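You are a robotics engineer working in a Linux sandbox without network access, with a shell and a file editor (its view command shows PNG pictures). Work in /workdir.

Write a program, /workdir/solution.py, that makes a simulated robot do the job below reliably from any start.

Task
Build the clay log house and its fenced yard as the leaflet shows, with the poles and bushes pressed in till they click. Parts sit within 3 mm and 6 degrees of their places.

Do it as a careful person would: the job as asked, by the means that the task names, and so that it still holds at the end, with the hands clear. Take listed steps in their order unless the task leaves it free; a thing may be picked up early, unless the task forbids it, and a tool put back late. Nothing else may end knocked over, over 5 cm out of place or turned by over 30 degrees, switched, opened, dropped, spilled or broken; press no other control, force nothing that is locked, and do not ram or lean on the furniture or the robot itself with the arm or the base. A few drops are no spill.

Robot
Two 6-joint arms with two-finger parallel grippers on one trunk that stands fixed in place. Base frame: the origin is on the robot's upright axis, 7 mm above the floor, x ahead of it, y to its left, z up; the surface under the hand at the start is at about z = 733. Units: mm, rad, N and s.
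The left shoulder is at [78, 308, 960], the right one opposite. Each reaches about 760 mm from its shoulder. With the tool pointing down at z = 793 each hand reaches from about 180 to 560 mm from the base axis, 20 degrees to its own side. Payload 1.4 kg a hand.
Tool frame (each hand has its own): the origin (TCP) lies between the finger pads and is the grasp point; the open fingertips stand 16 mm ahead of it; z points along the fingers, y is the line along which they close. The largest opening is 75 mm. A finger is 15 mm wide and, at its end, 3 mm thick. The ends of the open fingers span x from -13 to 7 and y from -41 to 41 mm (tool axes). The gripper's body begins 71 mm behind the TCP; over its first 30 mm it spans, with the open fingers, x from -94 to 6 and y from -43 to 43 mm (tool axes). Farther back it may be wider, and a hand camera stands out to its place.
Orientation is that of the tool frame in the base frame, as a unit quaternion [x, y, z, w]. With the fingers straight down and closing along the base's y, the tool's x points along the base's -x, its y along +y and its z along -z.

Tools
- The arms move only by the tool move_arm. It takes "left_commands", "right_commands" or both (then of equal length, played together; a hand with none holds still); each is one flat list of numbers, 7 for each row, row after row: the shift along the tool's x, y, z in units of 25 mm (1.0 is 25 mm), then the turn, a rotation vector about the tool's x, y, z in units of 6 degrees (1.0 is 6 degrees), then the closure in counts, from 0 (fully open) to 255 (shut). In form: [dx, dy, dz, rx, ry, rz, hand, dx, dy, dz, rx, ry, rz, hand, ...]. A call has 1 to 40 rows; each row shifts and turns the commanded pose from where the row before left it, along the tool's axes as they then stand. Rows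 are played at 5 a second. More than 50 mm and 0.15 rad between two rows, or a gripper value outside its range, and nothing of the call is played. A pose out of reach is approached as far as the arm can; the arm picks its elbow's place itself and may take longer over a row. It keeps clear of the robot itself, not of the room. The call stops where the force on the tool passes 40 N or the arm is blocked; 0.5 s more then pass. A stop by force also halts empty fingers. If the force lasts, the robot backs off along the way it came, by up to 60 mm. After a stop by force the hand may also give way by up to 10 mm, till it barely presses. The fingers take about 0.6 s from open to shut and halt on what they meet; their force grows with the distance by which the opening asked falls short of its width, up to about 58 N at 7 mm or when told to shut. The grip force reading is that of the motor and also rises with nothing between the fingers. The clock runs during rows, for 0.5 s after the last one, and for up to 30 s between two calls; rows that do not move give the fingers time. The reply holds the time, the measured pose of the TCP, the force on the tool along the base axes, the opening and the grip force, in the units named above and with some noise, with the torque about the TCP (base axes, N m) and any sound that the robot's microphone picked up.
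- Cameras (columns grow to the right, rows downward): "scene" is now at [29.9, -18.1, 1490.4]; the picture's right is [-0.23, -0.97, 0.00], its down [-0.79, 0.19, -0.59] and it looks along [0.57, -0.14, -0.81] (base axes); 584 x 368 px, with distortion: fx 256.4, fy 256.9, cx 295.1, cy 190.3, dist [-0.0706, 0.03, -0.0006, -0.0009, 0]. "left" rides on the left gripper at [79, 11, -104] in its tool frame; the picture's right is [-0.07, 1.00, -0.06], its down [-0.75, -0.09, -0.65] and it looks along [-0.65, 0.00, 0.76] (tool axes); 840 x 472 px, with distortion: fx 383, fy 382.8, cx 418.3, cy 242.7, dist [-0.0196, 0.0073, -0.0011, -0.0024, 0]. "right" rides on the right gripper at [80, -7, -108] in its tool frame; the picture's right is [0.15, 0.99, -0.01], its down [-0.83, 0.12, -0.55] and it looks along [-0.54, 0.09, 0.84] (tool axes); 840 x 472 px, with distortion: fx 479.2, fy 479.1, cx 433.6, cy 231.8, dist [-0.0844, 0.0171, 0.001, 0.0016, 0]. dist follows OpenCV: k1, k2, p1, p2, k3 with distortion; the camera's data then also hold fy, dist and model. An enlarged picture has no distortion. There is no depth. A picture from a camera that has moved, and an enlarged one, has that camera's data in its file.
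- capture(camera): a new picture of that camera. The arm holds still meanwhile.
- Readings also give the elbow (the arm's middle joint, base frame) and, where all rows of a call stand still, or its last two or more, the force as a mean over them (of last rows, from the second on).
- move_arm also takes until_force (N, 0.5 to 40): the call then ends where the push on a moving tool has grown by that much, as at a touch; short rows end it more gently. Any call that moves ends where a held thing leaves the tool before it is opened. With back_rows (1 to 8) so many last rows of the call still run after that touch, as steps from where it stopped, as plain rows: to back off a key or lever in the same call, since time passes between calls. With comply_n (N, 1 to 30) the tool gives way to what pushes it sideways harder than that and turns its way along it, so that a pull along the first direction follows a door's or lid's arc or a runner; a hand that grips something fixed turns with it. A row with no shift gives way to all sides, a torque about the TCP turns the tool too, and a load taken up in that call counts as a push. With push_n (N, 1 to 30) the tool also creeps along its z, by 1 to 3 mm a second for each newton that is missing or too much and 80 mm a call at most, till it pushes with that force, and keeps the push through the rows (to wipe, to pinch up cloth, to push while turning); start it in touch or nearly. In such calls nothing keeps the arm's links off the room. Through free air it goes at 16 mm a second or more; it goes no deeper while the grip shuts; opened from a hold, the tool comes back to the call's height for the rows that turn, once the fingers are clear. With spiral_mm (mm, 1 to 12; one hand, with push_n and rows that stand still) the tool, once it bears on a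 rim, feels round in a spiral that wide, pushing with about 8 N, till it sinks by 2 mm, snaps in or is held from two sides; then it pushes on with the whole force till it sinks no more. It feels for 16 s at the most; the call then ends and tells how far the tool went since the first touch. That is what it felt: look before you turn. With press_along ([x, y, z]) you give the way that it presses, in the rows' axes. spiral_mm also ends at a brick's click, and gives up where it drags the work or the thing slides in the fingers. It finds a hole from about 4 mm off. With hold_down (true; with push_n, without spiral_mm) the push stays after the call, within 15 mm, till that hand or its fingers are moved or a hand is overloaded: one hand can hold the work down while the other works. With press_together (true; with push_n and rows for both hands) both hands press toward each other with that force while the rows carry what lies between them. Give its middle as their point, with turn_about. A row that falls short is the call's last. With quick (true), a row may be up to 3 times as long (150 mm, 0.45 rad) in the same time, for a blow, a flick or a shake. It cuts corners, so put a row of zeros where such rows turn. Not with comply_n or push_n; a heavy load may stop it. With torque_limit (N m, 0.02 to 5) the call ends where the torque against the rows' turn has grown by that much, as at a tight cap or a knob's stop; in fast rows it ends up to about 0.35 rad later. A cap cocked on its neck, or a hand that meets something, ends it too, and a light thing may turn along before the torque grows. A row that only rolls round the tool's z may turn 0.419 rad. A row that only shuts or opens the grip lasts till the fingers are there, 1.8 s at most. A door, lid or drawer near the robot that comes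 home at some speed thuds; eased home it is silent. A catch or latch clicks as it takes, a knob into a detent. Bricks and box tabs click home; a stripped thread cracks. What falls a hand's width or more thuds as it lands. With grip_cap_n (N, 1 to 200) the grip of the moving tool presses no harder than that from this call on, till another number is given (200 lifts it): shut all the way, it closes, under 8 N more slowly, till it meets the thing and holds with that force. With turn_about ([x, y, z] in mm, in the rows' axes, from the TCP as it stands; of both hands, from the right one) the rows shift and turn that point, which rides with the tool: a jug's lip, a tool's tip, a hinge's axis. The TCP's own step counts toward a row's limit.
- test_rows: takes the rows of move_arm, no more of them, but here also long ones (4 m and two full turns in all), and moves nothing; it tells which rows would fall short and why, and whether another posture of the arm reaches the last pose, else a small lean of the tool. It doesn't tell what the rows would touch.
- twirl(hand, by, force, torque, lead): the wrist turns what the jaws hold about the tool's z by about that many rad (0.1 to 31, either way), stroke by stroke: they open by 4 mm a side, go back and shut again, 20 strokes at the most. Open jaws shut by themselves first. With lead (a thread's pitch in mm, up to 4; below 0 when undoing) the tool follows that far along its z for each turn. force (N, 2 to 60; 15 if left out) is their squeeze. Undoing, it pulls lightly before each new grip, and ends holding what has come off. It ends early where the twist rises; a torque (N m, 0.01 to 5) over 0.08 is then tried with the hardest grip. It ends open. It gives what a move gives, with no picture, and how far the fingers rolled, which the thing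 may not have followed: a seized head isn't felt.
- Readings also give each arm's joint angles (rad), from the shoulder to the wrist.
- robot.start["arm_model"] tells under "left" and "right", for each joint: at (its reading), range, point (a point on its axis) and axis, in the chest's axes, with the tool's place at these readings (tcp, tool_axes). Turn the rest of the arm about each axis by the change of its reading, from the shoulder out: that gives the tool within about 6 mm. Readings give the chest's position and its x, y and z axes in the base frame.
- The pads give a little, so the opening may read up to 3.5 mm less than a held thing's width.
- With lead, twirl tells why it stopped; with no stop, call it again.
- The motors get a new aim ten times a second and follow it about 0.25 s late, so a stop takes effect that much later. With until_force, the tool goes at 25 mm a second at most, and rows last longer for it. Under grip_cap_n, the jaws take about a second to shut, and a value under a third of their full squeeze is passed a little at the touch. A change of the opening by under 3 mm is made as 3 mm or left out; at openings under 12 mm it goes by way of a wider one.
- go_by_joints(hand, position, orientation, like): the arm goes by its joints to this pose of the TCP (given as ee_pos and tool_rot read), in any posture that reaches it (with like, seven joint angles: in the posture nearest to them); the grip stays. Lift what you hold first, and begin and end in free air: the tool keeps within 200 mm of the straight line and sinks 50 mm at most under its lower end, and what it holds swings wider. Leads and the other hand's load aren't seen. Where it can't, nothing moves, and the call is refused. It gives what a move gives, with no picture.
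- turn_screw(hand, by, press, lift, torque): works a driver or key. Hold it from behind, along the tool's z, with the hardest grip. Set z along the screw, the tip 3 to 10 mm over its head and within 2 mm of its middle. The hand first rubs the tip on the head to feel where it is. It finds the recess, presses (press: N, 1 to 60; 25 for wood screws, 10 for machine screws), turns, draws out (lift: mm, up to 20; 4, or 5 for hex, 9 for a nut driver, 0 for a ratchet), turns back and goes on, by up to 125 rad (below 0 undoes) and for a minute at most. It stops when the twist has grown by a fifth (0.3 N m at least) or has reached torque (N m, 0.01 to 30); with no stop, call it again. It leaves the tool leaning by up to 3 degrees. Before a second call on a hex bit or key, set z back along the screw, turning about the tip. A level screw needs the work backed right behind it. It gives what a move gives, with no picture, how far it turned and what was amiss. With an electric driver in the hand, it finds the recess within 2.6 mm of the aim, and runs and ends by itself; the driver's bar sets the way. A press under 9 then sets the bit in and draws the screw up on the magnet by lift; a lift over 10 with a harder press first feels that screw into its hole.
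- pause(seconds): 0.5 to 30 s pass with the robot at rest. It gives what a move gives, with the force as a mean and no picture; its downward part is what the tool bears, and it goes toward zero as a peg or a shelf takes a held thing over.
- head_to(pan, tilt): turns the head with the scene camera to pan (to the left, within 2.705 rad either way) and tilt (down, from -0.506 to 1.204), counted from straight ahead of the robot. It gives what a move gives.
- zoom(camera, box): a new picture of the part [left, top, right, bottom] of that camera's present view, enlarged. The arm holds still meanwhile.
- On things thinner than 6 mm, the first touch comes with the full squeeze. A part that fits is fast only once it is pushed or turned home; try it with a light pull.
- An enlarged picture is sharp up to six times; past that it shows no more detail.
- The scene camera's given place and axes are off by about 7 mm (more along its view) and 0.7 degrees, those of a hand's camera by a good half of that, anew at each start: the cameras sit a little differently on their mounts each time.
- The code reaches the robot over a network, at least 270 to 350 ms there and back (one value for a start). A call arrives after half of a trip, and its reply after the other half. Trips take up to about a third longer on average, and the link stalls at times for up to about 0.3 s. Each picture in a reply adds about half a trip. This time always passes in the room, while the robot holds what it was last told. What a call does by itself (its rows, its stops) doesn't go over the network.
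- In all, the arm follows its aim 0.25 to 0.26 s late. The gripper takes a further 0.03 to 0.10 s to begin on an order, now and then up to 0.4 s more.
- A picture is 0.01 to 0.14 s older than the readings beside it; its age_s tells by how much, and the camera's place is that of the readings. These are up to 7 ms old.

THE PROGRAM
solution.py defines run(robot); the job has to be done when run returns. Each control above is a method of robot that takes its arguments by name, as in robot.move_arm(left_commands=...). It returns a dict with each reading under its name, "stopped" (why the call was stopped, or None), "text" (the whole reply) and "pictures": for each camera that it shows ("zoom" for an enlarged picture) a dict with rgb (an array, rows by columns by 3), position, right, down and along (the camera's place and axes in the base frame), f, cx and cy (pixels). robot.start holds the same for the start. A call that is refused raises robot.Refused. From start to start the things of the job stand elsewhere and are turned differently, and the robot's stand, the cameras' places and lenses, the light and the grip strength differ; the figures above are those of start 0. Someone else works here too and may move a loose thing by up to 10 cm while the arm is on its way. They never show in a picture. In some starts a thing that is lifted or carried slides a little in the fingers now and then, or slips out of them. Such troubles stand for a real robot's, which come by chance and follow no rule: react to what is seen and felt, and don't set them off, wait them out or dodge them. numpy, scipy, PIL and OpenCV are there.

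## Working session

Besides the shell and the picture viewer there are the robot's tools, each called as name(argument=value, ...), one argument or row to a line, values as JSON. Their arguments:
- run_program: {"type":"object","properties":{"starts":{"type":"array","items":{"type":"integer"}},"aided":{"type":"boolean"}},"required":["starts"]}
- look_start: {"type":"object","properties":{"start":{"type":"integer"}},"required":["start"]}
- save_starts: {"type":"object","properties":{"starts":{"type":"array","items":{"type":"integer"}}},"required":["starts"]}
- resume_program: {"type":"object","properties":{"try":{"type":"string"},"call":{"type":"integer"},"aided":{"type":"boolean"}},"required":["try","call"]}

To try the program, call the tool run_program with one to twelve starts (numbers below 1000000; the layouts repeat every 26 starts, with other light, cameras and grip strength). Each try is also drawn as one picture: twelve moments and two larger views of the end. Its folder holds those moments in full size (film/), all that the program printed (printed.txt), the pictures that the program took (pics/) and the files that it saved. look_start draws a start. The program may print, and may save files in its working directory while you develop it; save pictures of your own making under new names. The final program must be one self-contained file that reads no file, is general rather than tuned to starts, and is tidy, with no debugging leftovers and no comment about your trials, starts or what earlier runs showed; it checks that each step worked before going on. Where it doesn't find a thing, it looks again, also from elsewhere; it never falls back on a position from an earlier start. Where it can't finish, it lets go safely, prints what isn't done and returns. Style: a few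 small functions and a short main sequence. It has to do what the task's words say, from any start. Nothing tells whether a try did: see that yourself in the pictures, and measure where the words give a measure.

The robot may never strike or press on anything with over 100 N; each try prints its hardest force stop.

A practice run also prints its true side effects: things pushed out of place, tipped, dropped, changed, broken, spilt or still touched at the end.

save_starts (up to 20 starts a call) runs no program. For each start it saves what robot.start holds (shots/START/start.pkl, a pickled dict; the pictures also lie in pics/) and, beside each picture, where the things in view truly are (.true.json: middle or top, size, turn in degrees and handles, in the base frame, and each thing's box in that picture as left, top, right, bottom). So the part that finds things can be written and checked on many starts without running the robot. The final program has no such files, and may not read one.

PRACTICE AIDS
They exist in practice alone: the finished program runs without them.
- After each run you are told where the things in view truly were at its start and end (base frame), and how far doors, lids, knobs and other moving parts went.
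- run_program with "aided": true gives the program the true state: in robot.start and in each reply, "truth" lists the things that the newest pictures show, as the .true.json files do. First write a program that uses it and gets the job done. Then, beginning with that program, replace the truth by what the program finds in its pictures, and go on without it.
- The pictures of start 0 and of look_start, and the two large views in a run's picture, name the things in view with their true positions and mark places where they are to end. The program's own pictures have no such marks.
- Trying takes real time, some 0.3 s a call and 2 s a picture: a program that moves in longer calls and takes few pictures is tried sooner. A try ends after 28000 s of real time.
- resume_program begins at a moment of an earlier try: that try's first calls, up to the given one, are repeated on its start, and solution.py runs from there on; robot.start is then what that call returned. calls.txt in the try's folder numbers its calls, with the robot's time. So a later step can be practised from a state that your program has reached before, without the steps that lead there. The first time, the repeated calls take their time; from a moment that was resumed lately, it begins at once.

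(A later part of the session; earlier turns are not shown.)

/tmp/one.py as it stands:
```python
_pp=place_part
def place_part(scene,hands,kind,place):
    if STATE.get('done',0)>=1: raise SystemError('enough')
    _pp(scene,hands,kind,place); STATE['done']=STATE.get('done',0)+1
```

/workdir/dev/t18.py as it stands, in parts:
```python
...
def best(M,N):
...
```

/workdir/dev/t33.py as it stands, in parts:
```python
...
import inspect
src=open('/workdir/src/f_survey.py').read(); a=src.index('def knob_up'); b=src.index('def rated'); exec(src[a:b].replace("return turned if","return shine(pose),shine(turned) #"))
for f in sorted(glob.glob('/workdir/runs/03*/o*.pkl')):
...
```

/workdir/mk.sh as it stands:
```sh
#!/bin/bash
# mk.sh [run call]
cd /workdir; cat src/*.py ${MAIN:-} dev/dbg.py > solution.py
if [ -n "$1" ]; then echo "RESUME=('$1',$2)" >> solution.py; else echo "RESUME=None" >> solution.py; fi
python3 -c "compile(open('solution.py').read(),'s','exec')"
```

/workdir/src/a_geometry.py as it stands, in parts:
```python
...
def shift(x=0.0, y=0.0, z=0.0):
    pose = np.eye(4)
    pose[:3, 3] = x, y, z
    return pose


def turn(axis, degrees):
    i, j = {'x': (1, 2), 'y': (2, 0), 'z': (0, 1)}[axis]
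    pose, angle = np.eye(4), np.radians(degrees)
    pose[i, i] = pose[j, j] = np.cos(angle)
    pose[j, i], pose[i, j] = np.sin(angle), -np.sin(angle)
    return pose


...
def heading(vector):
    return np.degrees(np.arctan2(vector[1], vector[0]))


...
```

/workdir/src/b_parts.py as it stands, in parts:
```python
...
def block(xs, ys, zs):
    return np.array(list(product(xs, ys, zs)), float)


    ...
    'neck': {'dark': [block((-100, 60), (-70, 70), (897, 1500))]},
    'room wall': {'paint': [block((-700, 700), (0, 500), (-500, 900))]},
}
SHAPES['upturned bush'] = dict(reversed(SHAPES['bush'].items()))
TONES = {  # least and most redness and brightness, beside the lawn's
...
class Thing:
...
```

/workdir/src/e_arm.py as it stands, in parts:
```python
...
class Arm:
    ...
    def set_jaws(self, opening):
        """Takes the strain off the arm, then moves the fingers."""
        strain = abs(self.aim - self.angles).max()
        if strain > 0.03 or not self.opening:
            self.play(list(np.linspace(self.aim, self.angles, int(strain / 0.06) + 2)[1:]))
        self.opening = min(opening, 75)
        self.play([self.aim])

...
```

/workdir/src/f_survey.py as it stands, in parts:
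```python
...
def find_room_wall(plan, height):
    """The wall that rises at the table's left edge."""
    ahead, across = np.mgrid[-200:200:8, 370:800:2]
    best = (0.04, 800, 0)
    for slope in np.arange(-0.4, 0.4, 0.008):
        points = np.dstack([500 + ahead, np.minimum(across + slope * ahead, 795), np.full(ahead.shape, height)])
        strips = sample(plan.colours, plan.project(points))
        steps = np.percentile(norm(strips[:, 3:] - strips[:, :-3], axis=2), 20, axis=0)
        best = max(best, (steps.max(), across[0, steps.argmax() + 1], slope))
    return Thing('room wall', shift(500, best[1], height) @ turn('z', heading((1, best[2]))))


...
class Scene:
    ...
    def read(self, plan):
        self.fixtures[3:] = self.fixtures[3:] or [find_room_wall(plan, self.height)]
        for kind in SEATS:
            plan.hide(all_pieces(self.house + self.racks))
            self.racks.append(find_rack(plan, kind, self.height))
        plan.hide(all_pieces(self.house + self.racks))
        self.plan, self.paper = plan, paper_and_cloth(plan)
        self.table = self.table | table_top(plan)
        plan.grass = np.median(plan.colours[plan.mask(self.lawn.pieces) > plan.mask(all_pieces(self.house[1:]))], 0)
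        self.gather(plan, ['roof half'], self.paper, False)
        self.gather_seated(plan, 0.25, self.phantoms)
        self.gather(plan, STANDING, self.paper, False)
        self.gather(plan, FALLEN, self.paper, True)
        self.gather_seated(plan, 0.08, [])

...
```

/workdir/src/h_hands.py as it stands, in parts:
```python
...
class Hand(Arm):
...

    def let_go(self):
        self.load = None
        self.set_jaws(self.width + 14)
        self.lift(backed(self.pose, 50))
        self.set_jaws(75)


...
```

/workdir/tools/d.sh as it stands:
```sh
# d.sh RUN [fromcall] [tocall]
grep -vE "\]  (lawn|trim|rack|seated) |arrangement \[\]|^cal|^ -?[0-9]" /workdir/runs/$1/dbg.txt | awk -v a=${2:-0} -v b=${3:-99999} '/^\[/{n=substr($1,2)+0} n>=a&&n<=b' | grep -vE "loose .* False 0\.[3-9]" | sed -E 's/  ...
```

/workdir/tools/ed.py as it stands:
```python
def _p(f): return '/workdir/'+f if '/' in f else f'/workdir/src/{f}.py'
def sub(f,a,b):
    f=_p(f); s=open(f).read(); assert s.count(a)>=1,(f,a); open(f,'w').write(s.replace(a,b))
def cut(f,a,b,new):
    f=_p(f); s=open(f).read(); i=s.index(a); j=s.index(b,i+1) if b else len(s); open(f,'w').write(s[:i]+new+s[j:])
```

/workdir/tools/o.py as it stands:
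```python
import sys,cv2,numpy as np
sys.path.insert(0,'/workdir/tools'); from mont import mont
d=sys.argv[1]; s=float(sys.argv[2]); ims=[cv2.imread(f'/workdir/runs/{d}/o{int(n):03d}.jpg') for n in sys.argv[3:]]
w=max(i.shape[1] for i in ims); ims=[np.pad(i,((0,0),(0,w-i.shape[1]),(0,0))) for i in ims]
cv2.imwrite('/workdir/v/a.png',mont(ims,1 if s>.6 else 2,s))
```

```bash
cd /workdir && cat > /tmp/e.py <<'EOF'
exec(open('/workdir/tools/ed.py').read())
sub('b_parts',"""(0, 500), (-500, 900))]},
""","""(0, 500), (-500, 900))]},
    'window sill': {'paint': [block((-700, -120), (-60, 0), (375, 460))]},
""")
sub('f_survey','''    """The wall that rises at the table's left edge."""''','''    """The wall that rises at the table's left edge, and its window sill."""''')
sub('f_survey',"""    return Thing('room wall', shift(500, best[1], height) @ turn('z', heading((1, best[2]))))
""","""    pose = shift(500, best[1], height) @ turn('z', heading((1, best[2])))
    return [Thing('room wall', pose), Thing('window sill', pose)]
""")
sub('f_survey',"or [find_room_wall(plan, self.height)]","or find_room_wall(plan, self.height)")
sub('h_hands','''    def let_go(self):
        self.load = None
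        self.set_jaws(self.width + 14)
''','''    def let_go(self):
        """Draws back; shut fingers open only then, since they may be in a notch."""
        self.load = None
        self.set_jaws(self.width + 14 if self.width > 1 else 0)
''')
EOF
python3 /tmp/e.py; grep -h "gripped" runs/060_*/dbg.txt | awk '{print $NF}' | sort -n | uniq -c | head -20 | tr '\n' ';'; grep -n "fixtures\[" dev/dbg.py; MAIN=/tmp/one.py ./mk.sh 060_start169 676
```

```text
      2 0.0;      1 3.4;      1 3.5;     10 3.6;      9 3.7;      4 3.8;      1 3.9;      1 4.9;      4 5.0;      5 5.1;      2 5.2;      2 5.3;     11 5.4;     14 5.5;      1 5.6;      3 5.7;     14 5.8;      2 5.9;      1 6.5;      2 6.7;83:    cv2.imwrite(f's{SPY.n}.jpg',im); DBG('surveyed; missing',sc.missing,'wall',untwist(sc.fixtures[-1].pose)[[1,5]])
```

resume_program(
  try="060_start169",
  call=676,
)

```text
start 169: the program crashed; ended at 1317 s after 121 calls; force stops 0; side effects: none; picture: runs/063_start169/film.png
truly, at the start (base frame, mm): log house lawn middle [543.0, -115.0, 769.0], turned -130.0 degrees; lower side wall middle [651.0, 220.0, 753.0], turned 60.0 degrees; lower side wall middle [581.0, 103.0, 753.0], turned 59.0 degrees; doorway wall middle [531.0, 133.0, 753.0], turned -121.0 degrees; plain end wall middle [602.0, 250.0, 753.0], turned -121.0 degrees; window wall middle [552.0, 280.0, 749.0], turned -121.0 degrees; window wall middle [482.0, 163.0, 749.0], turned 59.0 degrees; log gable middle [701.0, 190.0, 767.0], turned 59.0 degrees; log gable middle [631.0, 73.0, 767.0], turned 59.0 degrees; plank door middle [423.0, -511.0, 752.0], turned 77.0 degrees; ridge beam middle [332.0, -319.0, 748.0], turned 78.0 degrees; roof half middle [546.0, -348.0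, 775.0], turned 74.0 degrees; roof half middle [527.0, -485.0, 768.0], turned 176.0 degrees; long fence middle [467.0, -323.0, 756.0], turned 77.0 degrees; long fence middle [443.0, -425.0, 756.0], turned 77.0 degrees; short fence middle [419.0, -294.0, 756.0], turned 77.0 degrees
truly, at the end (base frame, mm): log house lawn middle [341.0, -9.0, 769.0], turned -133.0 degrees; lower side wall middle [397.0, -3.0, 766.0], turned -43.0 degrees; lower side wall middle [340.0, -65.0, 766.0], turned -43.0 degrees; doorway wall middle [345.0, -12.0, 766.0], turned 48.0 degrees; plain end wall middle [393.0, -56.0, 766.0], turned 47.0 degrees; window wall middle [340.0, -65.0, 798.0], turned 137.0 degrees; window wall middle [398.0, -3.0, 798.0], turned -43.0 degrees; log gable middle [345.0, -12.0, 816.0], turned -133.0 degrees; log gable middle [393.0, -57.0, 816.0], turned -133.0 degrees; ridge beam middle [332.0, -320.0, 749.0], turned 79.0 degrees; roof half middle [547.0, -348.0, 775.0], turned 75.0 degrees; roof half middle [527.0, -485.0, 768.0], turned 176.0 degrees; long fence middle [388.0, 59.0, 761.0], turned 138.0 degrees; long fence middle [277.0, -61.0, 761.0], turned 138.0 degrees; short fence middle [307.0, 81.0, 761.0], turned -133.0 degrees; short fence middle [249.0, 18.0, 761.0], turned 48.0 degrees
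no gable can be brought to its place; looking again
real s 406 cpu 154
Traceback (most recent call last):
  File "solution.py", line 2639, in run
    try: _run(SPY)
         ~~~~^^^^^
  File "solution.py", line 2605, in run
    if not persist(scene, hands, place_part, kind, place):
           ~~~~~~~^^^^^^^^^^^^^^^^^^^^^^^^^^^^^^^^^^^^^^^
  File "solution.py", line 2551, in persist
    action(scene, hands, *details)
    ~~~~~~^^^^^^^^^^^^^^^^^^^^^^^^
  File "solution.py", line 2613, in place_part
    if STATE.get('done',0)>=1: raise SystemError('enough')
                               ^^^^^^^^^^^^^^^^^^^^^^^^^^^
SystemError: enough
```

```bash
cd /workdir && cat src/i_fitting.py; cat tools/tr.sh; W=150 tools/tr.sh 060_start157 7 0 | cut -c1-170
```

```text
# ---------------------------------------------------------------- fitting parts

ENTRIES = {  # heights over the seat: where a part comes between others, where it has to be in line; its leading point
    'lower side wall': (60, 60, (0, 0, 0)), 'window wall': (24, 24, (0, 0, 0)), 'gable': (18, 6, (0, 0, 18)),
    'plain end wall': (33, 33, (0, 0, 27)), 'doorway wall': (33, 33, (0, 0, 27)), 'door': (8, 8, (10, 0, -8)),
    'short fence': (8, 8, (0, 0, -8)), 'long fence': (8, 8, (0, 0, -8)), 'pole': (7, 7, (0, 0, -7)),
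    'bush': (7, 7, (0, 0, -7)), 'beam': (7, 6, (0, 0, 0)), 'roof half': (16, 6.5, (0, 0, 25))}
DOOR_CANT = shift(x=-3) @ turn('y', 14)  # the door's corner on the camera's side goes into the slot first


class Fitting:
    """One hand sets its load into a seat, while the other watches."""

    def __init__(self, hand, seat):
        self.hand, self.seat, self.kind = hand, seat, hand.load.kind
        self.stands = []  # from where the other hand has looked
        self.tip = turn('z', 180 * (hand.load.pose[0, 0] < 0)) @ shift(*ENTRIES[self.kind][2])

    def bad_grip(self, words):
        """Notes that the part is not held as planned, so that it is taken anew."""
        self.hand.grip = self.hand.true_grip
        return Trouble(f'the {self.kind} {words}')

    def views(self, thing, anew):
        """More and more pictures of a thing: the hand's own, then the other's from one side after another."""
        hand, watcher, views = self.hand, self.hand.other, []
        for number, looker in enumerate((hand, watcher, watcher, watcher)):
            if number > (0 if anew else 1):
                watcher.face(thing(), [view.pose for view in views] + self.stands[-2:], LOW_VIEWS)
                self.stands.append(watcher.pose @ watcher.mount)
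            view = looker.lawn_view(thing())
            if view:
                views.append(looker.screened(view, thing()))
            if view and views[1:] or number == 3 and len(views) == 1:
                yield views

    def sight(self, thing, spread, anew):
        """Where the part is, beside the lawn."""
        options = [(0, None)]
        for views in self.views(thing, anew):
            options.append(located(views, thing(), spread, self.hand.scene.lawn.pose[2, 3]))
            if options[-1][0] > 0.45:
                break
        score, found = best_first(options)[0]
        if score < 0.2:
            raise Lost(f'the {self.kind} is not made out')
        return found.pose

    def measure(self):
        """Looks how the load lies in the fingers."""
        hand = self.hand
        spread = (3, 3, 4, 4, 4, 0.1) if self.kind in ROUND else (4, 1.5, 4, 1.5, 4, 1.5)
        if self.kind == 'bush':
            bush = Thing('bush', hand.pose @ hand.load.pose)
            bush = located([hand.close_up(bush)], bush, spread, 0)[1]
            hand.load.pose = inv(hand.pose) @ bush.pose
            hand.lawn_view(hand.held)
        else:
            pose = self.sight(lambda: hand.held, spread, True)
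            hand.load.pose = inv(hand.tool) @ pose
        cost = awkwardness(hand, None, self.seat, hand.hold.grip, Obstacles(hand.scene.things, give=1))
        if cost == np.inf or self.kind in CLICKING and hand.true_grip.headroom < 1.3:
            raise self.bad_grip('has slid too far in the fingers')

    @property
    def height(self):
        return (self.hand.held.pose - self.seat)[2, 3]

    def press(self, leeway):
        """Pushes the load home; tells whether it got there."""
        hand = self.hand
        if self.height > 12:
            hand.slide(hand.holding(shift(z=10) @ self.seat), 10)
            if self.height > 20:
                raise Trouble(f'something is in the way of the {self.kind}')
        for force in (10, 18, 26, 32, 37) if self.kind in CLICKING else (5, 10, 15):
            hand.slide(hand.holding(self.seat), 10, (0, 0, -force))
            DBG(' pushed', force, untwist(inv(self.seat) @ hand.held.pose), hand.reply[hand.name + '_wrist_force'], SOUND(hand.reply))
            if hand.clicks if self.kind in CLICKING else self.height < 1.8 + leeway - force / 8:
                return True
        return False

    def enter(self):
        """Feels whether the load has found its way in."""
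        hand, depth = self.hand, ENTRIES[self.kind][1] - 4.5
        if self.kind == 'door':
            hand.slide(hand.holding(shift(z=5) @ self.seat), 5, 3 * (self.seat @ self.tip)[:3, 0] - (0, 0, 4))
        if self.height > depth:
            hand.slide(shift(z=-2) @ hand.pose, 5, (0, 0, -7))
            DBG(' probed', untwist(inv(self.seat) @ hand.held.pose), hand.reply[hand.name + '_wrist_force'])
        return self.height < depth

    def offset(self, attempt):
        """How far beside the seat to try: with a roof half away from the other one, with pegs and holes in a spiral."""
        if self.kind == 'roof half':
            return self.seat[:3, 0] * min(0.5 + 0.7 * attempt, 3)
        return apply(turn('z', 137.5 * attempt), (0.5 * max(0, attempt - 2) ** 0.5, 0, 0)) * (self.kind != 'beam')

    def insert(self):
        """Comes down onto the seat again and again, each time corrected by how far it missed, till the part is in."""
        hand, tip, (clear, entry, _) = self.hand, self.tip, ENTRIES[self.kind]
        goal = shift(z=entry) @ self.seat @ tip @ (DOOR_CANT if self.kind == 'door' else np.eye(4))
        hand.travel(hand.holding(shift(z=clear - entry + 30) @ goal @ inv(tip)))
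        self.measure()
        aim = shift(z=clear - entry + 5) @ goal
        hand.stroke(hand.holding(aim @ inv(tip)), 16)
        trim, balks = difference(aim, hand.held.pose @ tip), 0
        DBG(' trim', trim)
        for attempt in range(14):
            spot = shift(*self.offset(attempt)) @ goal
            trim[:2], hand.clicks = trim[:2].clip(-10, 10), 0
            hand.stroke(hand.holding(nudged(shift(z=-8) @ spot, trim) @ inv(tip)), clear - entry + 24)
            miss = difference(spot, hand.held.pose @ tip)
            DBG(' landed', untwist(inv(goal) @ hand.held.pose @ tip), hand.reply[hand.name + '_wrist_force'])
            in_line = self.kind != 'beam' or abs(miss[:3] @ goal[:3, 0]) < 0.6 + attempt / 10
            entered = in_line and norm(miss[:2]) < 4 and self.enter()
            if entered and self.press(attempt / 12):
                return
            balks += bool(entered and self.kind in CLICKING or norm(miss[:2]) > 8)
            trim += miss * (0.7, 0.7, 0, 0, 0, 0.7)
            hand.slide(shift(z=max(5, clear + 12 - self.height)) @ hand.pose, 8)
            if balks == 4:
                break
            if attempt % 2:
                self.measure()
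        raise self.bad_grip('does not go in')

    def release(self):
        """Lets go, and looks whether the part has stayed in its place, unless it has clicked in."""
        scene = self.hand.scene
        part = scene.latest = Thing(self.kind, self.seat)
        scene.parts.append(part)
        self.hand.let_go()
        for anew in (False, True):
            if self.kind not in CLICKING:
                part.pose = self.sight(lambda: part, (2, 2, 2, 2, 2, 2), anew)
            off = norm(part.middle - Thing(self.kind, self.seat).middle)
            if off < (2.6 if self.kind == 'roof half' else 2.2) and norm(difference(part.pose, self.seat)[3:]) < 5:
                return scene.parts.remove(part)
        raise Trouble(f'the {self.kind} has not stayed in its place')

# tr.sh RUN [before] [after]: the log round each trouble
W=${W:-200} bash /workdir/tools/d.sh $1 | grep -v "^ckpt" | grep -B${2:-8} -A${3:-1} TROUBLE
[85] ===== drag lawn [-64 9.8] right dowel [-64 9.8]
[90] gripped [-1.6 -0.3 1.1 -0.4 0.5 0.2] 3.8
[94] hauled [-64 9.8] [-69.6 11.4 -1.8 0.4 1.7 0.3] [9.8, -1.1, 0.1]
[100] arrangement [('yard rack', array([-70, 0]))]
[100] ===== aside roof half
[104] located #1 roof half 0.22 [-11.1 -2.2 -7.3 3.2 -3.1 -1.2] 0.12 0.26 0.21 0.15 
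[104] located #2 roof half 0.14 [17.4 -0.1 -5.5 -1.6 0.9 -0 ] 0.04 0.17 0.04 0.04 
[104] TROUBLE Lost('the roof half is not where it was') examine < fetch < clear_lanes < bring_near | 
--
[824] located #69 roof half 0.4 [0.9 0 -1.9 0 -1.2 0.4] 0.40 0.40 0.40 0.31 0.40 
[827] located #70 roof half 0.34 [0.4 0.3 -1.7 -0.2 -1.3 0.8] 0.34 0.34 0.35 0.31 0.33 0.34 
[831] landed [0.1 0.2 -7.1 -0.3 0 -0 ] [5.5, 4.7, 4.7]
[832] pushed 5 [-1 0.3 -1.6 0 -0 0.2] [1.7, 1.3, 4.7] []
[840] located #71 roof half 0.44 [-0.2 -3.1 -0.1 -0.4 -0.4 0.5] 0.45 0.47 0.46 0.47 
[844] located #72 roof half 0.45 [-0 -3.5 0.5 -1.1 -0.8 0.5] 0.45 0.47 0.47 0.46 0.47 
[850] located #73 roof half 0.46 [0 -0.9 -0.7 -0.4 -0 0.2] 0.46 0.46 0.46 0.46 
[850] TROUBLE Trouble('the roof half has not stayed in its place') release < _release < place_part | 
--
[879] fetched roof half right 0.07
[882] located #77 roof half 0.5 [0.6 0.1 0.3 0.4 0.5 0.4] 0.50 0.49 0.49 0.49 
[886] landed [-1.3 0.5 -6.1 -0.1 0 0.1] [4.7, 2.5, 4.0]
[887] pushed 5 [-0.4 0.2 -1 -0 -0.1 -0 ] [1.4, 0.7, 6.4] []
[895] located #78 roof half 0.44 [-1.4 -2.8 0.2 -0.6 0.1 0.4] 0.45 0.46 0.46 0.46 
[899] located #79 roof half 0.45 [-1.4 -2.8 0.7 -1.2 0 0.4] 0.45 0.45 0.46 0.46 0.47 
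[905] located #80 roof half 0.46 [0.2 -1.6 -0.9 -0.4 -0.7 0.2] 0.47 0.47 0.46 0.46 
[905] TROUBLE Trouble('the roof half has not stayed in its place') release < _release < place_part | 
```

```bash
cd /workdir && W=150 tools/d.sh 060_start157 770 960 | cut -c1-150; grep -n -A14 "^def LOCATED" dev/dbg.py | cut -c1-200;  python3 tools/o.py 060_start157 0.45 71 73 78 80
```

```text
[772] landed [-0.1 0.2 -5.3 -0 0.3 0.2] [1.0, 1.2, 1.4]
[773] pushed 5 [-0.3 -0.5 -0.2 -0.1 -0 0.1] [0.7, 0.1, 4.3] []
[779] located #61 beam 0.64 [0.6 -1 0.6 0.2 -0.1 -0 ] 0.64 0.64 0.64 0.64 
[779] SEAT beam 
ckpt 779
[779] ===== roof half
[784] located #62 roof half 0.43 [-9.3 4.2 -4.7 -0.2 1.6 0.1] 0.18 0.45 0.43 0.47 
[784] located #63 roof half 0.09 [7.8 -4.1 -3 -0.5 -0.9 -0.1] 0.06 0.10 0.09 0.09 
[787] gripped [-0.3 0.6 0.7 0.1 -0 -0.1] 11.0
[788] fetched roof half right 0.16
[794] located #64 roof half 0.49 [0.1 0.2 1.5 -0.3 0 0.4] 0.49 0.49 0.48 0.49 
[798] landed [0.3 -0.5 -6.4 -0.2 0.1 0 ] [-1.5, -1.5, 0.7]
[799] pushed 5 [0.5 0.8 -1.4 0.1 -0.1 -0.1] [-5.0, -3.4, 3.4] []
[805] located #65 roof half 0.45 [1.7 0.9 0.6 0.3 -1.4 0.2] 0.46 0.46 0.46 0.46 
[805] SEAT roof half 
ckpt 805
[805] ===== roof half
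[811] located #66 roof half 0.45 [-3.6 -4.5 -3.6 -0.5 0.1 0.9] 0.23 0.46 0.47 0.47 
[811] located #67 roof half 0.1 [3.6 3.9 -2 -0.9 1.4 0.5] 0.06 0.09 0.10 0.10 
[814] gripped [-1.2 -0.4 -0.6 -0.1 0.3 -0.1] 11.0
[815] fetched roof half right 0.03
[821] located #68 roof half 0.44 [0.2 0 -1.5 -0.2 -0.2 0.2] 0.44 0.44 0.44 0.44 
[824] located #69 roof half 0.4 [0.9 0 -1.9 0 -1.2 0.4] 0.40 0.40 0.40 0.31 0.40 
[827] located #70 roof half 0.34 [0.4 0.3 -1.7 -0.2 -1.3 0.8] 0.34 0.34 0.35 0.31 0.33 0.34 
[831] landed [0.1 0.2 -7.1 -0.3 0 -0 ] [5.5, 4.7, 4.7]
[832] pushed 5 [-1 0.3 -1.6 0 -0 0.2] [1.7, 1.3, 4.7] []
[840] located #71 roof half 0.44 [-0.2 -3.1 -0.1 -0.4 -0.4 0.5] 0.45 0.47 0.46 0.47 
[844] located #72 roof half 0.45 [-0 -3.5 0.5 -1.1 -0.8 0.5] 0.45 0.47 0.47 0.46 0.47 
[850] located #73 roof half 0.46 [0 -0.9 -0.7 -0.4 -0 0.2] 0.46 0.46 0.46 0.46 
[850] TROUBLE Trouble('the roof half has not stayed in its place') release < _release < place_part | 
ckpt 850
[856] sought #74 roof half 0.45 [429.7 -5.4 814.4 1.2 -0.4 3.9] 
[871] surveyed; missing [] wall [566 1.4]
[875] located #75 roof half 0.44 [-0.2 -1.1 -1.6 -1.5 1.1 0.5] 0.45 0.44 0.44 0.43 
[875] located #76 roof half 0.09 [1 1 0.7 -0.1 -2.9 2.4] 0.09 0.09 0.09 0.09 
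[878] gripped [-1.3 -0.8 -0.4 0 0.4 -0.1] 11.0
[879] fetched roof half right 0.07
[882] located #77 roof half 0.5 [0.6 0.1 0.3 0.4 0.5 0.4] 0.50 0.49 0.49 0.49 
[886] landed [-1.3 0.5 -6.1 -0.1 0 0.1] [4.7, 2.5, 4.0]
[887] pushed 5 [-0.4 0.2 -1 -0 -0.1 -0 ] [1.4, 0.7, 6.4] []
[895] located #78 roof half 0.44 [-1.4 -2.8 0.2 -0.6 0.1 0.4] 0.45 0.46 0.46 0.46 
[899] located #79 roof half 0.45 [-1.4 -2.8 0.7 -1.2 0 0.4] 0.45 0.45 0.46 0.46 0.47 
[905] located #80 roof half 0.46 [0.2 -1.6 -0.9 -0.4 -0.7 0.2] 0.47 0.47 0.46 0.46 
[905] TROUBLE Trouble('the roof half has not stayed in its place') release < _release < place_part | 
ckpt 905
[911] sought #81 roof half 0.47 [429.9 -6.7 814.4 0.2 -1.9 3.5] 
[926] surveyed; missing [] wall [566 1.4]
[930] located #82 roof half 0.45 [-0.8 -0.3 -0.5 0.3 1.6 1.6] 0.43 0.33 0.45 0.44 
[930] located #83 roof half 0.1 [-1.9 1.1 -2.1 -0.2 0.8 2.9] 0.10 0.10 0.10 0.10 
[934] gripped [1 -1.8 0.9 -0.1 -0.7 -0.2] 11.0
[935] fetched roof half left 1.01
[942] located #84 roof half 0.41 [3 1 1.1 -0.2 -0.2 -0.2] 0.21 0.41 0.41 
[946] landed [-0.5 -1 -6.6 -0.3 0.3 0.1] [2.4, -1.4, 2.3]
[947] pushed 5 [-2 -0.1 -0.8 0.1 0.1 -0.1] [0.2, -0.2, 3.9] []
[957] located #85 roof half 0.46 [-1.5 0.7 -0.1 -0.9 0.5 -0 ] 0.47 0.47 0.47 0.47 
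[957] SEAT roof half 
ckpt 957
[957] ===== back [('yard rack', (array([79.25, -21.04]), np.float64(-2.5000000000000284)))]
[957] ===== push yard rack [82.7 11.6]
73:def LOCATED(views,part,spread,floor,found,score,options):
74-    DBG('located',views,found,score,untwist(inv(part.pose)@found.pose),' '.join(f'{s:.2f}' for s,_ in options),TRUE(found))
75-    pickle.dump((part.pose,spread,floor),open(f'g{NPIC[0]:03d}.pkl','wb'))
76-def TROUBLE(t):
77-    DBG('TROUBLE',repr(t),' < '.join(f.name for f in traceback.extract_tb(t.__traceback__)[:0:-1]),'|',REPLIES[-1][2]['text'][:300].replace('\n',' / ') if REPLIES and REPLIES[-1][2].get('stopped') 
78-def SURVEYED(sc):
79-    STATE['scene']=sc; v=sc.plan; im=np.ascontiguousarray(v.rgb[...,::-1])
80-    for t in sc.parts+sc.racks:
81-        for p in v.project(outline(v,t.kind,t.pose,2.5)[0]).round().astype(int):
82-            if 0<=p[1]<im.shape[0] and 0<=p[0]<im.shape[1]: im[p[1],p[0]]=(255,255,0)
83-    cv2.imwrite(f's{SPY.n}.jpg',im); DBG('surveyed; missing',sc.missing,'wall',untwist(sc.fixtures[-1].pose)[[1,5]])
84-    pickle.dump(dict(plan=dict(rgb=v.rgb,lens=v.lens,pose=v.pose),lawn=sc.lawn.pose,built=sc.built),open(f's{SPY.n}.pkl','wb'))
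85-TRIES=10
86-def SOUGHT(hand,views,part,fallen,score,found):
87-    sc=hand.scene; f=found or fallen
--
91:def LOCATED(*a):
92-    if not any(f.name=='seek' for f in traceback.extract_stack()): _LOC(*a)
93-# deliberate drops
94-DROPS=os.path.exists('/workdir/dev/drops.txt') and dict(l.strip().split(':') for l in open('/workdir/dev/drops.txt') if ':' in l) or {}
95-_ins=Fitting.insert
96-def _dropping(self):
97-    h=self.hand; sc=h.scene; done=sc.__dict__.setdefault('dropped',[])
98-    if self.kind in DROPS and self.kind not in done:
99-        done.append(self.kind); rs=np.random.RandomState(int(abs(h.pose[0,3])*100)); lo,hi=0,rs.choice([0,.6])
100-        if rs.rand()<.5: return _ins(self)
101-        goal=h.holding(shift(z=ENTRIES[self.kind][0]+30)@self.seat); f=rs.uniform(lo,hi); mid=nudged(h.pose,f*difference(goal,h.pose)); mid[2,3]=max(mid[2,3],sc.height+110)
102-        while h.room(h.inverse(mid),Obstacles(sc.things),h.other.bulk())<15 and mid[2,3]<1000: mid[2,3]+=10
103-        h.travel(mid) if hi else h.slide(shift(z=-12)@h.pose); h.opening=h.width+10; h.play([h.aim]); h.opening=0; h.play([h.aim]); DBG('DROPPED',self.kind,f,mid[:3,3])
104-        raise Trouble('the held thing left the tool')
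105-    return _ins(self)
```

View /workdir/v/a.png

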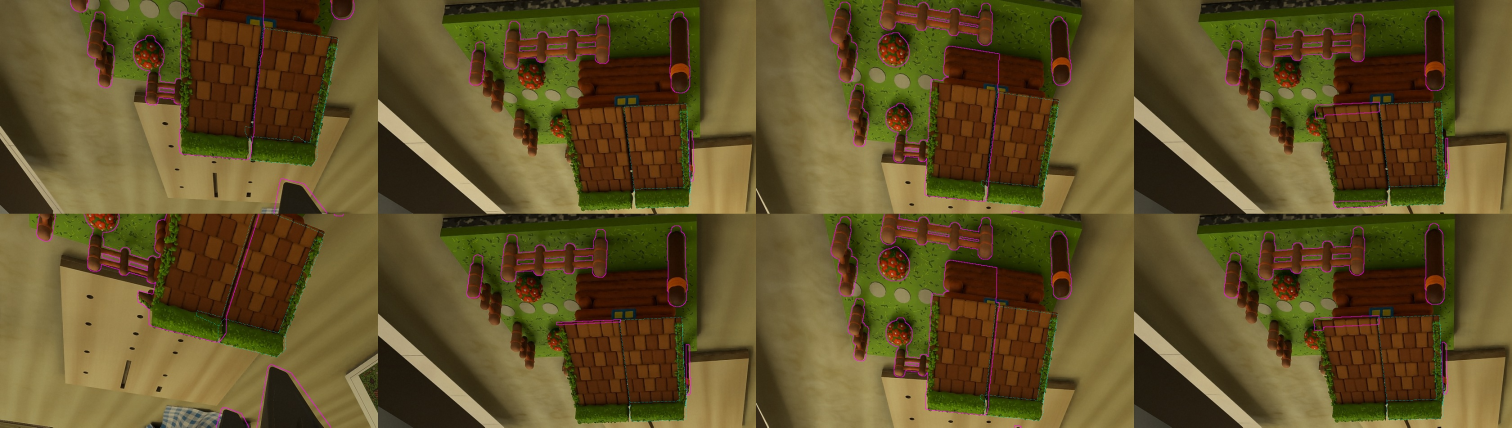

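```bash
cd /workdir && sed -n 1,84p src/b_parts.py; sed -n 100,126p src/b_parts.py; cat tools/stat.py; cp solution.py /tmp/sol_keep.py; cat > solution.py <<'EOF'
def run(robot):
    robot.go_by_joints(hand='right', position=[330, -300, 1190], orientation=[0, 0.913, 0, 0.407])
    robot.capture(camera='scene')
    raise SystemError('only a look')
EOF
```

```text
# ---------------------------------------------------------------- the parts
# A shape is a list of convex pieces, each given by its corner points. A part's x runs along it, its y through it
# and its z upward, from the middle of the face on which it sits.

def rod(start, end, radius, cap, flat=1.0):
    """A bar along x or z with rounded ends; flat narrows it across y."""
    start, end = np.array(start, float), np.array(end, float)
    along, angles = unit(end - start), np.radians(np.arange(0, 360, 22.5))
    ring = radius * (np.outer(np.cos(angles), (0, 1, 0)) + flat * np.outer(np.sin(angles), np.cross(along, (0, 1, 0))))
    return np.vstack([tip + sign * along * cap * inset + ring * (1 - cap / radius * lack)
                      for tip, sign in ((start, 1), (end, -1)) for inset, lack in ((0, 0.8), (0.3, 0.27), (0.85, 0))])


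def block(xs, ys, zs):
    return np.array(list(product(xs, ys, zs)), float)


def prism(outline, half):
    return np.array([(x, y, z) for x, z in outline for y in (-half, half)], float)


def logs(start, end, *courses):
    return [rod((start, 0, 9 * k + 4.5), (end, 0, 9 * k + 4.5), 5.5, 3.8, 0.85) for k in courses]


def peg(x, length):
    return rod((x, 0, -length), (x, 0, 2), 3, 1.8)


def fence(half, pickets):
    return ([rod((x, 0, 0), (x, 0, 31), 4.5, 3) for x in (-half, half)]
            + [rod((x, 0, 3.5), (x, 0, 27.5), 3.2, 2.8) for x in pickets]
            + [rod((-half, 0, z), (half, 0, z), 1.8, 1) for z in (10.5, 21.5)])


def gable_top():
    return ([prism([(side * 52, 27), (side * 5.5, 62.5), (side * 5.5, 27)], 5.1) for side in (-1, 1)]
            + [block((-6, 6), (-5, 5), (27, 56))])


def roof_slopes():
    outline = np.array([(60.6, 0), (63, 3.3), (0, 51), (0, 45.7)])
    return [prism(outline * (side, 1), 25)[:, [1, 0, 2]] for side in (-1, 1)]


def roof_moss():
    outline = np.array([(59, 6), (60.5, 8), (5, 49.5), (5, 46.5)])
    verges = [prism(outline * (side, 1), 2.5)[:, [1, 0, 2]] + (22.5, 0, 0) for side in (-1, 1)]
    return [np.vstack([block((-25, 25), (-6, 6), (48, 60)), block((-23, 23), (-4, 4), (62.3,))]), *verges]


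def directions(count):
    """Unit vectors, spread evenly from straight up to straight down."""
    up, around = np.linspace(1, -1, count), 2.39996 * np.arange(count)
    return np.c_[np.sqrt(1 - up ** 2) * np.cos(around), np.sqrt(1 - up ** 2) * np.sin(around), up]


def patch(x, y, half_x, half_y):
    return block((x - half_x, x + half_x), (y - half_y, y + half_y), (RACK_TOP,))


RACK_TOP, LAWN_THICKNESS = 14, 18
HALVES = {'lawn': (95, 100), 'wall rack': (140, 120), 'yard rack': (140, 120)}
BALL_MIDDLE = shift(z=10.8)
ROSES = np.array([apply(turn('z', 30 * k) @ turn('y', slope), (0, 0, 11.38))
                  for k, slope in enumerate([0] + [47.3, 88.6] * 6)])
SLOTS = list(product((-68, 68), (-87, -29, 29, 87)))
WALLS = ('lower side wall', 'window wall', 'plain end wall', 'doorway wall', 'gable')
SHAPES = {  # pieces by their stuff; later ones show in front of earlier ones
    'lower side wall': {'clay': logs(-43, 43, 0, 1, 2) + logs(-27, 27, 3)},
    'window wall': {'clay': logs(-43, 43, 0, 1) + logs(-27, 27, 2)},
    'plain end wall': {'clay': logs(-36, 36, 0, 1, 2) + logs(-52, 52, 3)},
    'doorway wall': {'clay': logs(-36, -11, 0, 1, 2) + logs(11, 36, 0, 1, 2) + logs(-52, 52, 3)},
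    'gable': {'clay': logs(-36, 36, 0, 1) + logs(-52, 52, 2) + gable_top()},
    'door': {'dark': [block((-10, 10), (-3, 3), (-8, 26))]},
    'short fence': {'wood': [peg(-19, 8), peg(19, 8)], 'fence': fence(19, [0])},
    'long fence': {'wood': [peg(-36, 8), peg(36, 8)], 'fence': fence(36, [-12, 12])},
    'pole': {'wood': [peg(0, 7)], 'dark': [rod((0, 0, 0), (0, 0, 42), 6, 2.5), rod((0, 0, 40), (0, 0, 60), 6, 4)],
             'fence': [rod((0, 0, 41.5), (0, 0, 48.5), 6.7, 1)]},
    'bush': {'wood': [peg(0, 7)], 'roses': [apply(BALL_MIDDLE, 11.7 * directions(200))]},
    'beam': {'timber': [rod((-47.5, 0, 5), (47.5, 0, 5), 5, 1)]},
    'roof half': {'tile': roof_slopes(), 'moss': roof_moss()},
    'wall rack': {'wood': [patch(0, 0, 140, 120)], 'dark': [patch(x, y, 53, 6.2) for x, y in SLOTS]},
SEATS = {  # where parts stand in the racks
    'wall rack': [(WALLS, shift(x, y, 5)) for x, y in SLOTS],
    'yard rack': [((kind,), shift(x, y, RACK_TOP)) for kind, xs, y in (
        ('long fence', (-85, 20), 15.5), ('door', (108,), 15.5), ('short fence', (-102, -24.5), -39),
        ('pole', (-99, -44), -91.5)) for x in xs],
}


def pair(x, y, z=0, yaw=0):
    return [shift(side * x, y, z) @ turn('z', yaw) for side in (-1, 1)]


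STEPS = [  # the leaflet's steps: each part with its place on the lawn
    [('lower side wall', place) for place in pair(42, 38, 0, 90)],
    [('door', shift(0, 5))],
    [('doorway wall', shift(0, 5)), ('plain end wall', shift(0, 71))],
    [('short fence', place) for place in pair(43, -86)] + [('long fence', place) for place in pair(82, -12, 0, 90)],
    [('bush', place) for place in pair(42, -48)] + [('pole', place) for place in pair(82, 84)],
    [('window wall', place) for place in pair(42, 38, 36, 90)],
    [('gable', shift(0, y, 36)) for y in (5, 71)],
    [('beam', shift(0, 38, 92) @ turn('z', 90))],
    [('roof half', shift(0, 38 + side * 25.7, 57) @ turn('z', side * 90)) for side in (-1, 1)],
]
KIT = [kind for step in STEPS for kind, _ in step]
STANDING = {  # what stays up on a flat top, with the turns in which to look for it
    'roof half': range(0, 360, 8), **dict.fromkeys(WALLS, range(0, 180, 4)), 'beam': range(0, 180, 3), 'bush': [0]}
FALLEN = {  # the pitches and rolls in which a part comes to rest on a flat top
import re,sys,glob,collections,numpy as np
L=collections.defaultdict(list); T=collections.defaultdict(list)
for d in sorted(sum((glob.glob(f'/workdir/runs/{r}_*') for r in sys.argv[1:]),[])):
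    kind=None;n=0;last=None
    for l in list(open(d+'/dbg.txt'))+['[0 0s] ===== back']:
        m=re.match(r'\[\d+ \d+s\] ===== (.*)',l)
        if m and not re.match('pass|drag|aside|push|nudge',m[1]):
            if kind: L[kind].append(n); T[kind].append(last)
            kind=None if m[1].startswith('back') else m[1].strip(); n=0
        if ' landed' in l: n+=1
        m=re.search(r'located.* true\[(.*?)\] yaw (\S+) tilt (\d+)',l)
        if m: last=[*map(float,m[1].split()),float(m[2]),float(m[3])]
        elif 'located' in l: last=None
for k in L:
    t=np.array([x for x in T[k] if x and abs(np.array(x[:3])).max()<20] or [[0]*5])
    print(k,L[k],'max|true|',abs(t).max(0))
```

resume_program(
  try="060_start157",
  call=850,
)

```text
start 157: the program crashed; ended at 1304 s after 2 calls; force stops 0; side effects: none; picture: runs/064_start157/film.png
truly, at the start (base frame, mm): log house lawn middle [525.0, 14.0, 779.0], turned -92.0 degrees; lower side wall middle [490.0, 249.0, 763.0], turned -84.0 degrees; lower side wall middle [477.0, 384.0, 763.0], turned -84.0 degrees; doorway wall middle [420.0, 370.0, 763.0], turned 95.0 degrees; plain end wall middle [433.0, 243.0, 763.0], turned 96.0 degrees; window wall middle [375.0, 237.0, 758.0], turned -84.0 degrees; window wall middle [361.0, 372.0, 758.0], turned 96.0 degrees; log gable middle [535.0, 390.0, 776.0], turned 96.0 degrees; log gable middle [548.0, 254.0, 776.0], turned 96.0 degrees; plank door middle [540.0, -409.0, 762.0], turned 95.0 degrees; ridge beam middle [460.0, -409.0, 758.0], turned -118.0 degrees; roof half middle [575.0, -225.0, 784.0], turned 86.0 degrees; roof half middle [635.0, -370.0, 778.0], turned 157.0 degrees; long fence middle [523.0, -217.0, 765.0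], turned 95.0 degrees; long fence middle [532.0, -321.0, 765.0], turned 95.0 degrees; short fence middle [467.0, -204.0, 765.0], turned 95.0 degrees
truly, at the end (base frame, mm): log house lawn middle [363.0, -12.0, 779.0], turned -86.0 degrees; lower side wall middle [403.0, -51.0, 776.0], turned -176.0 degrees; lower side wall middle [397.0, 33.0, 776.0], turned 4.0 degrees; doorway wall middle [367.0, -11.0, 776.0], turned 94.0 degrees; plain end wall middle [433.0, -6.0, 776.0], turned -86.0 degrees; window wall middle [404.0, -52.0, 807.0], turned 4.0 degrees; window wall middle [398.0, 33.0, 807.0], turned -176.0 degrees; log gable middle [368.0, -12.0, 825.0], turned 94.0 degrees; log gable middle [433.0, -7.0, 825.0], turned 94.0 degrees; plank door middle [367.0, -11.0, 767.0], turned -86.0 degrees; ridge beam middle [401.0, -10.0, 855.0], turned -176.0 degrees; roof half middle [426.0, -8.0, 846.0], turned 94.0 degrees; roof half middle [375.0, -12.0, 846.0], turned -86.0 degrees; long fence middle [356.0, -94.0, 770.0], turned 4.0 degrees; long fence middle [346.0, 69.0, 770.0], turned 4.0 degrees; short fence middle [274.0, 25.0, 770.0], turned -86.0 degrees
Traceback (most recent call last):
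  File "solution.py", line 4, in run
    raise SystemError('only a look')
SystemError: only a look
```

```bash
cd /workdir && ./mk.sh; grep -h -B1 "SEAT roof" runs/05[6-9]_*/dbg.txt runs/060_*/dbg.txt | grep located | sed -E 's/.*roof half ([0-9.]+) \[([^]]*)\].*/\2/' | awk '{printf "(%s %s %s) ", $1,$2,$3}'; echo; W=150 tools/tr.sh 060_start158 7 0 | cut -c1-170;  W=150 tools/tr.sh 060_start166 6 0 | cut -c1-170
```

```text
(0.7 0.4 -0.1) (-2.4 -0.8 0.5) (0.8 -0.8 0.) (-0.8 1.6 0.7) (1.5 0.5 0.3) (-1. -1. 0.2) (-1.8 0.4 0.) (0.5 -0.4 0.1) (1. 0.4 0.3) (-1.3 -0.2 0.6) (1.5 0.2 0.8) (-0.4 -2.1 0.2) (0. 0.4 -0.7) (-1.7 -2.3 -0.3) (-0.5 0.8 -0.1) (1.2 -1.6 0.4) (1.5 0.8 0.) (1.3 0.7 0.1) (-2.2 -0.5 0.3) (0. -1.5 -0.9) (-0.3 2.3 0.1) (2.2 0.3 0.1) (-1.2 0.5 1.2) (-1. 0.3 0.1) (0.5 0.3 0.5) (-0.3 -1.5 -0.1) (0.9 -0.7 -0.3) (0.4 1.5 0.7) (1.7 0.9 0.6) (-1.5 0.7 -0.1) (1.5 -0.3 -0.1) (1. -0.8 -0.1) (-0.3 -0. 0.1) (-0.1 -0.1 -0.4) (0.6 0.6 0.2) (0.3 0.2 -0.6) (-0.5 0.2 -0.4) (1.1 0.6 -0.) (1.3 0.3 -0.2) (-0.8 -0.9 0.6) (0.1 0.5 0.) (-1.6 0.1 0.1) (1.5 0.1 -0.2) (-0.9 0.9 0.7) (1.2 -0.7 -0.) (-1.4 0. 0.6) (-0.6 -0.1 0.3) (0.4 1.7 0.6) 
[901] located #64 beam 0.63 [1.6 -1.1 -0.2 0 -0.4 -0.6] 0.63 0.29 0.63 0.64 
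[905] landed [-1.7 0.9 -3 -0.1 0.8 -0.6] [0.1, -0.2, 2.3]
[908] landed [-0.6 -1.9 0.2 -0.4 0.8 -0 ] [-1.4, 0.2, 3.3]
[909] probed [-4.2 -1.2 -1.7 -0.5 0.8 0.3] [-2.6, 1.1, 6.1]
[910] pushed 5 [-1.8 -2.4 -0.9 -0.5 0.6 0 ] [0.9, 0.0, 6.5] []
[918] located #65 beam 0.63 [-3.5 0.3 0.4 -0.1 -0.1 0.5] 0.67 0.67 0.67 0.67 
[923] located #66 beam 0.63 [-0.4 0.2 -0.1 -0.1 -0.1 -0 ] 0.63 0.62 0.63 0.63 
[923] TROUBLE Trouble('the beam has not stayed in its place') release < _release < place_part | 
[68] located #1 roof half 0.35 [2.7 -0.8 -1.7 -0.4 -0.6 -0.4] 0.32 0.32 0.35 0.33 
[68] located #2 roof half 0.13 [-0.4 3.3 1.6 1.8 -2.4 0.9] 0.13 0.13 0.10 0.10 
[71] gripped [-0 0.3 0.8 -0.2 -0.1 0.1] 11.2
[79] ===== aside lower side wall
[84] located #3 lower side wall 0.39 [-6.5 12 9.1 4.8 1.7 0.7] 0.17 0.41 0.43 0.51 
[88] gripped [-0.8 0.2 -0.4 0.2 0.2 -0.3] 0.0
[88] TROUBLE Lost('the fingers miss the lower side wall') grasp < take < fetch < clear_lanes < bring_near | 
--
[114] loose lower side wall False 0.12 [444.8 51.7 769.2]
[114] loose lower side wall True 0.31 [435 44.6 769.7]
[114] surveyed; missing [] wall [518 0.]
[114] arrangement [('lawn', array([-175., 39.])), ('wall rack', array([-80, 0]))]
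[114] ===== aside lower side wall
[118] located #6 lower side wall 0.25 [-7 14 3.2 5.6 -1.6 -0.5] 0.12 0.24 0.29 0.30 
[118] TROUBLE Lost('the lower side wall is not where it was') examine < fetch < clear_lanes < bring_near | 
--
[140] loose lower side wall False 0.11 [258.8 515 768.8]
[140] loose lower side wall True 0.22 [559.1 74.2 769.1]
[140] surveyed; missing [] wall [518 0.]
[140] arrangement [('lawn', array([-175., 39.])), ('wall rack', array([-80, 0]))]
[140] ===== aside lower side wall
[144] located #9 lower side wall 0.14 [-7.8 -16.2 -0.7 -10.5 -2.2 4.6] 0.09 0.05 0.18 0.16 
[144] TROUBLE Lost('the lower side wall is not where it was') examine < fetch < clear_lanes < bring_near | 
--
[183] hauled [-175.3 39.3] [-177.2 40.3 -1.7 0.5 0.6 0.3] [9.4, -4.2, 0.4]
[189] arrangement [('wall rack', array([-80, 0]))]
[189] ===== aside roof half
[193] located #12 roof half 0.27 [-2.1 -1.1 -1.2 -1.9 0.3 1 ] 0.28 0.27 0.17 0.16 
[193] located #13 roof half 0.17 [3.7 -0.4 -2.5 3.6 -1.4 -0.9] 0.10 0.18 0.10 0.08 
[199] gripped [0.7 -1.2 0.6 -0 -0.3 -0.3] 0.0
[199] TROUBLE Lost('the fingers miss the roof half') grasp < take < fetch < clear_lanes < bring_near | 
```

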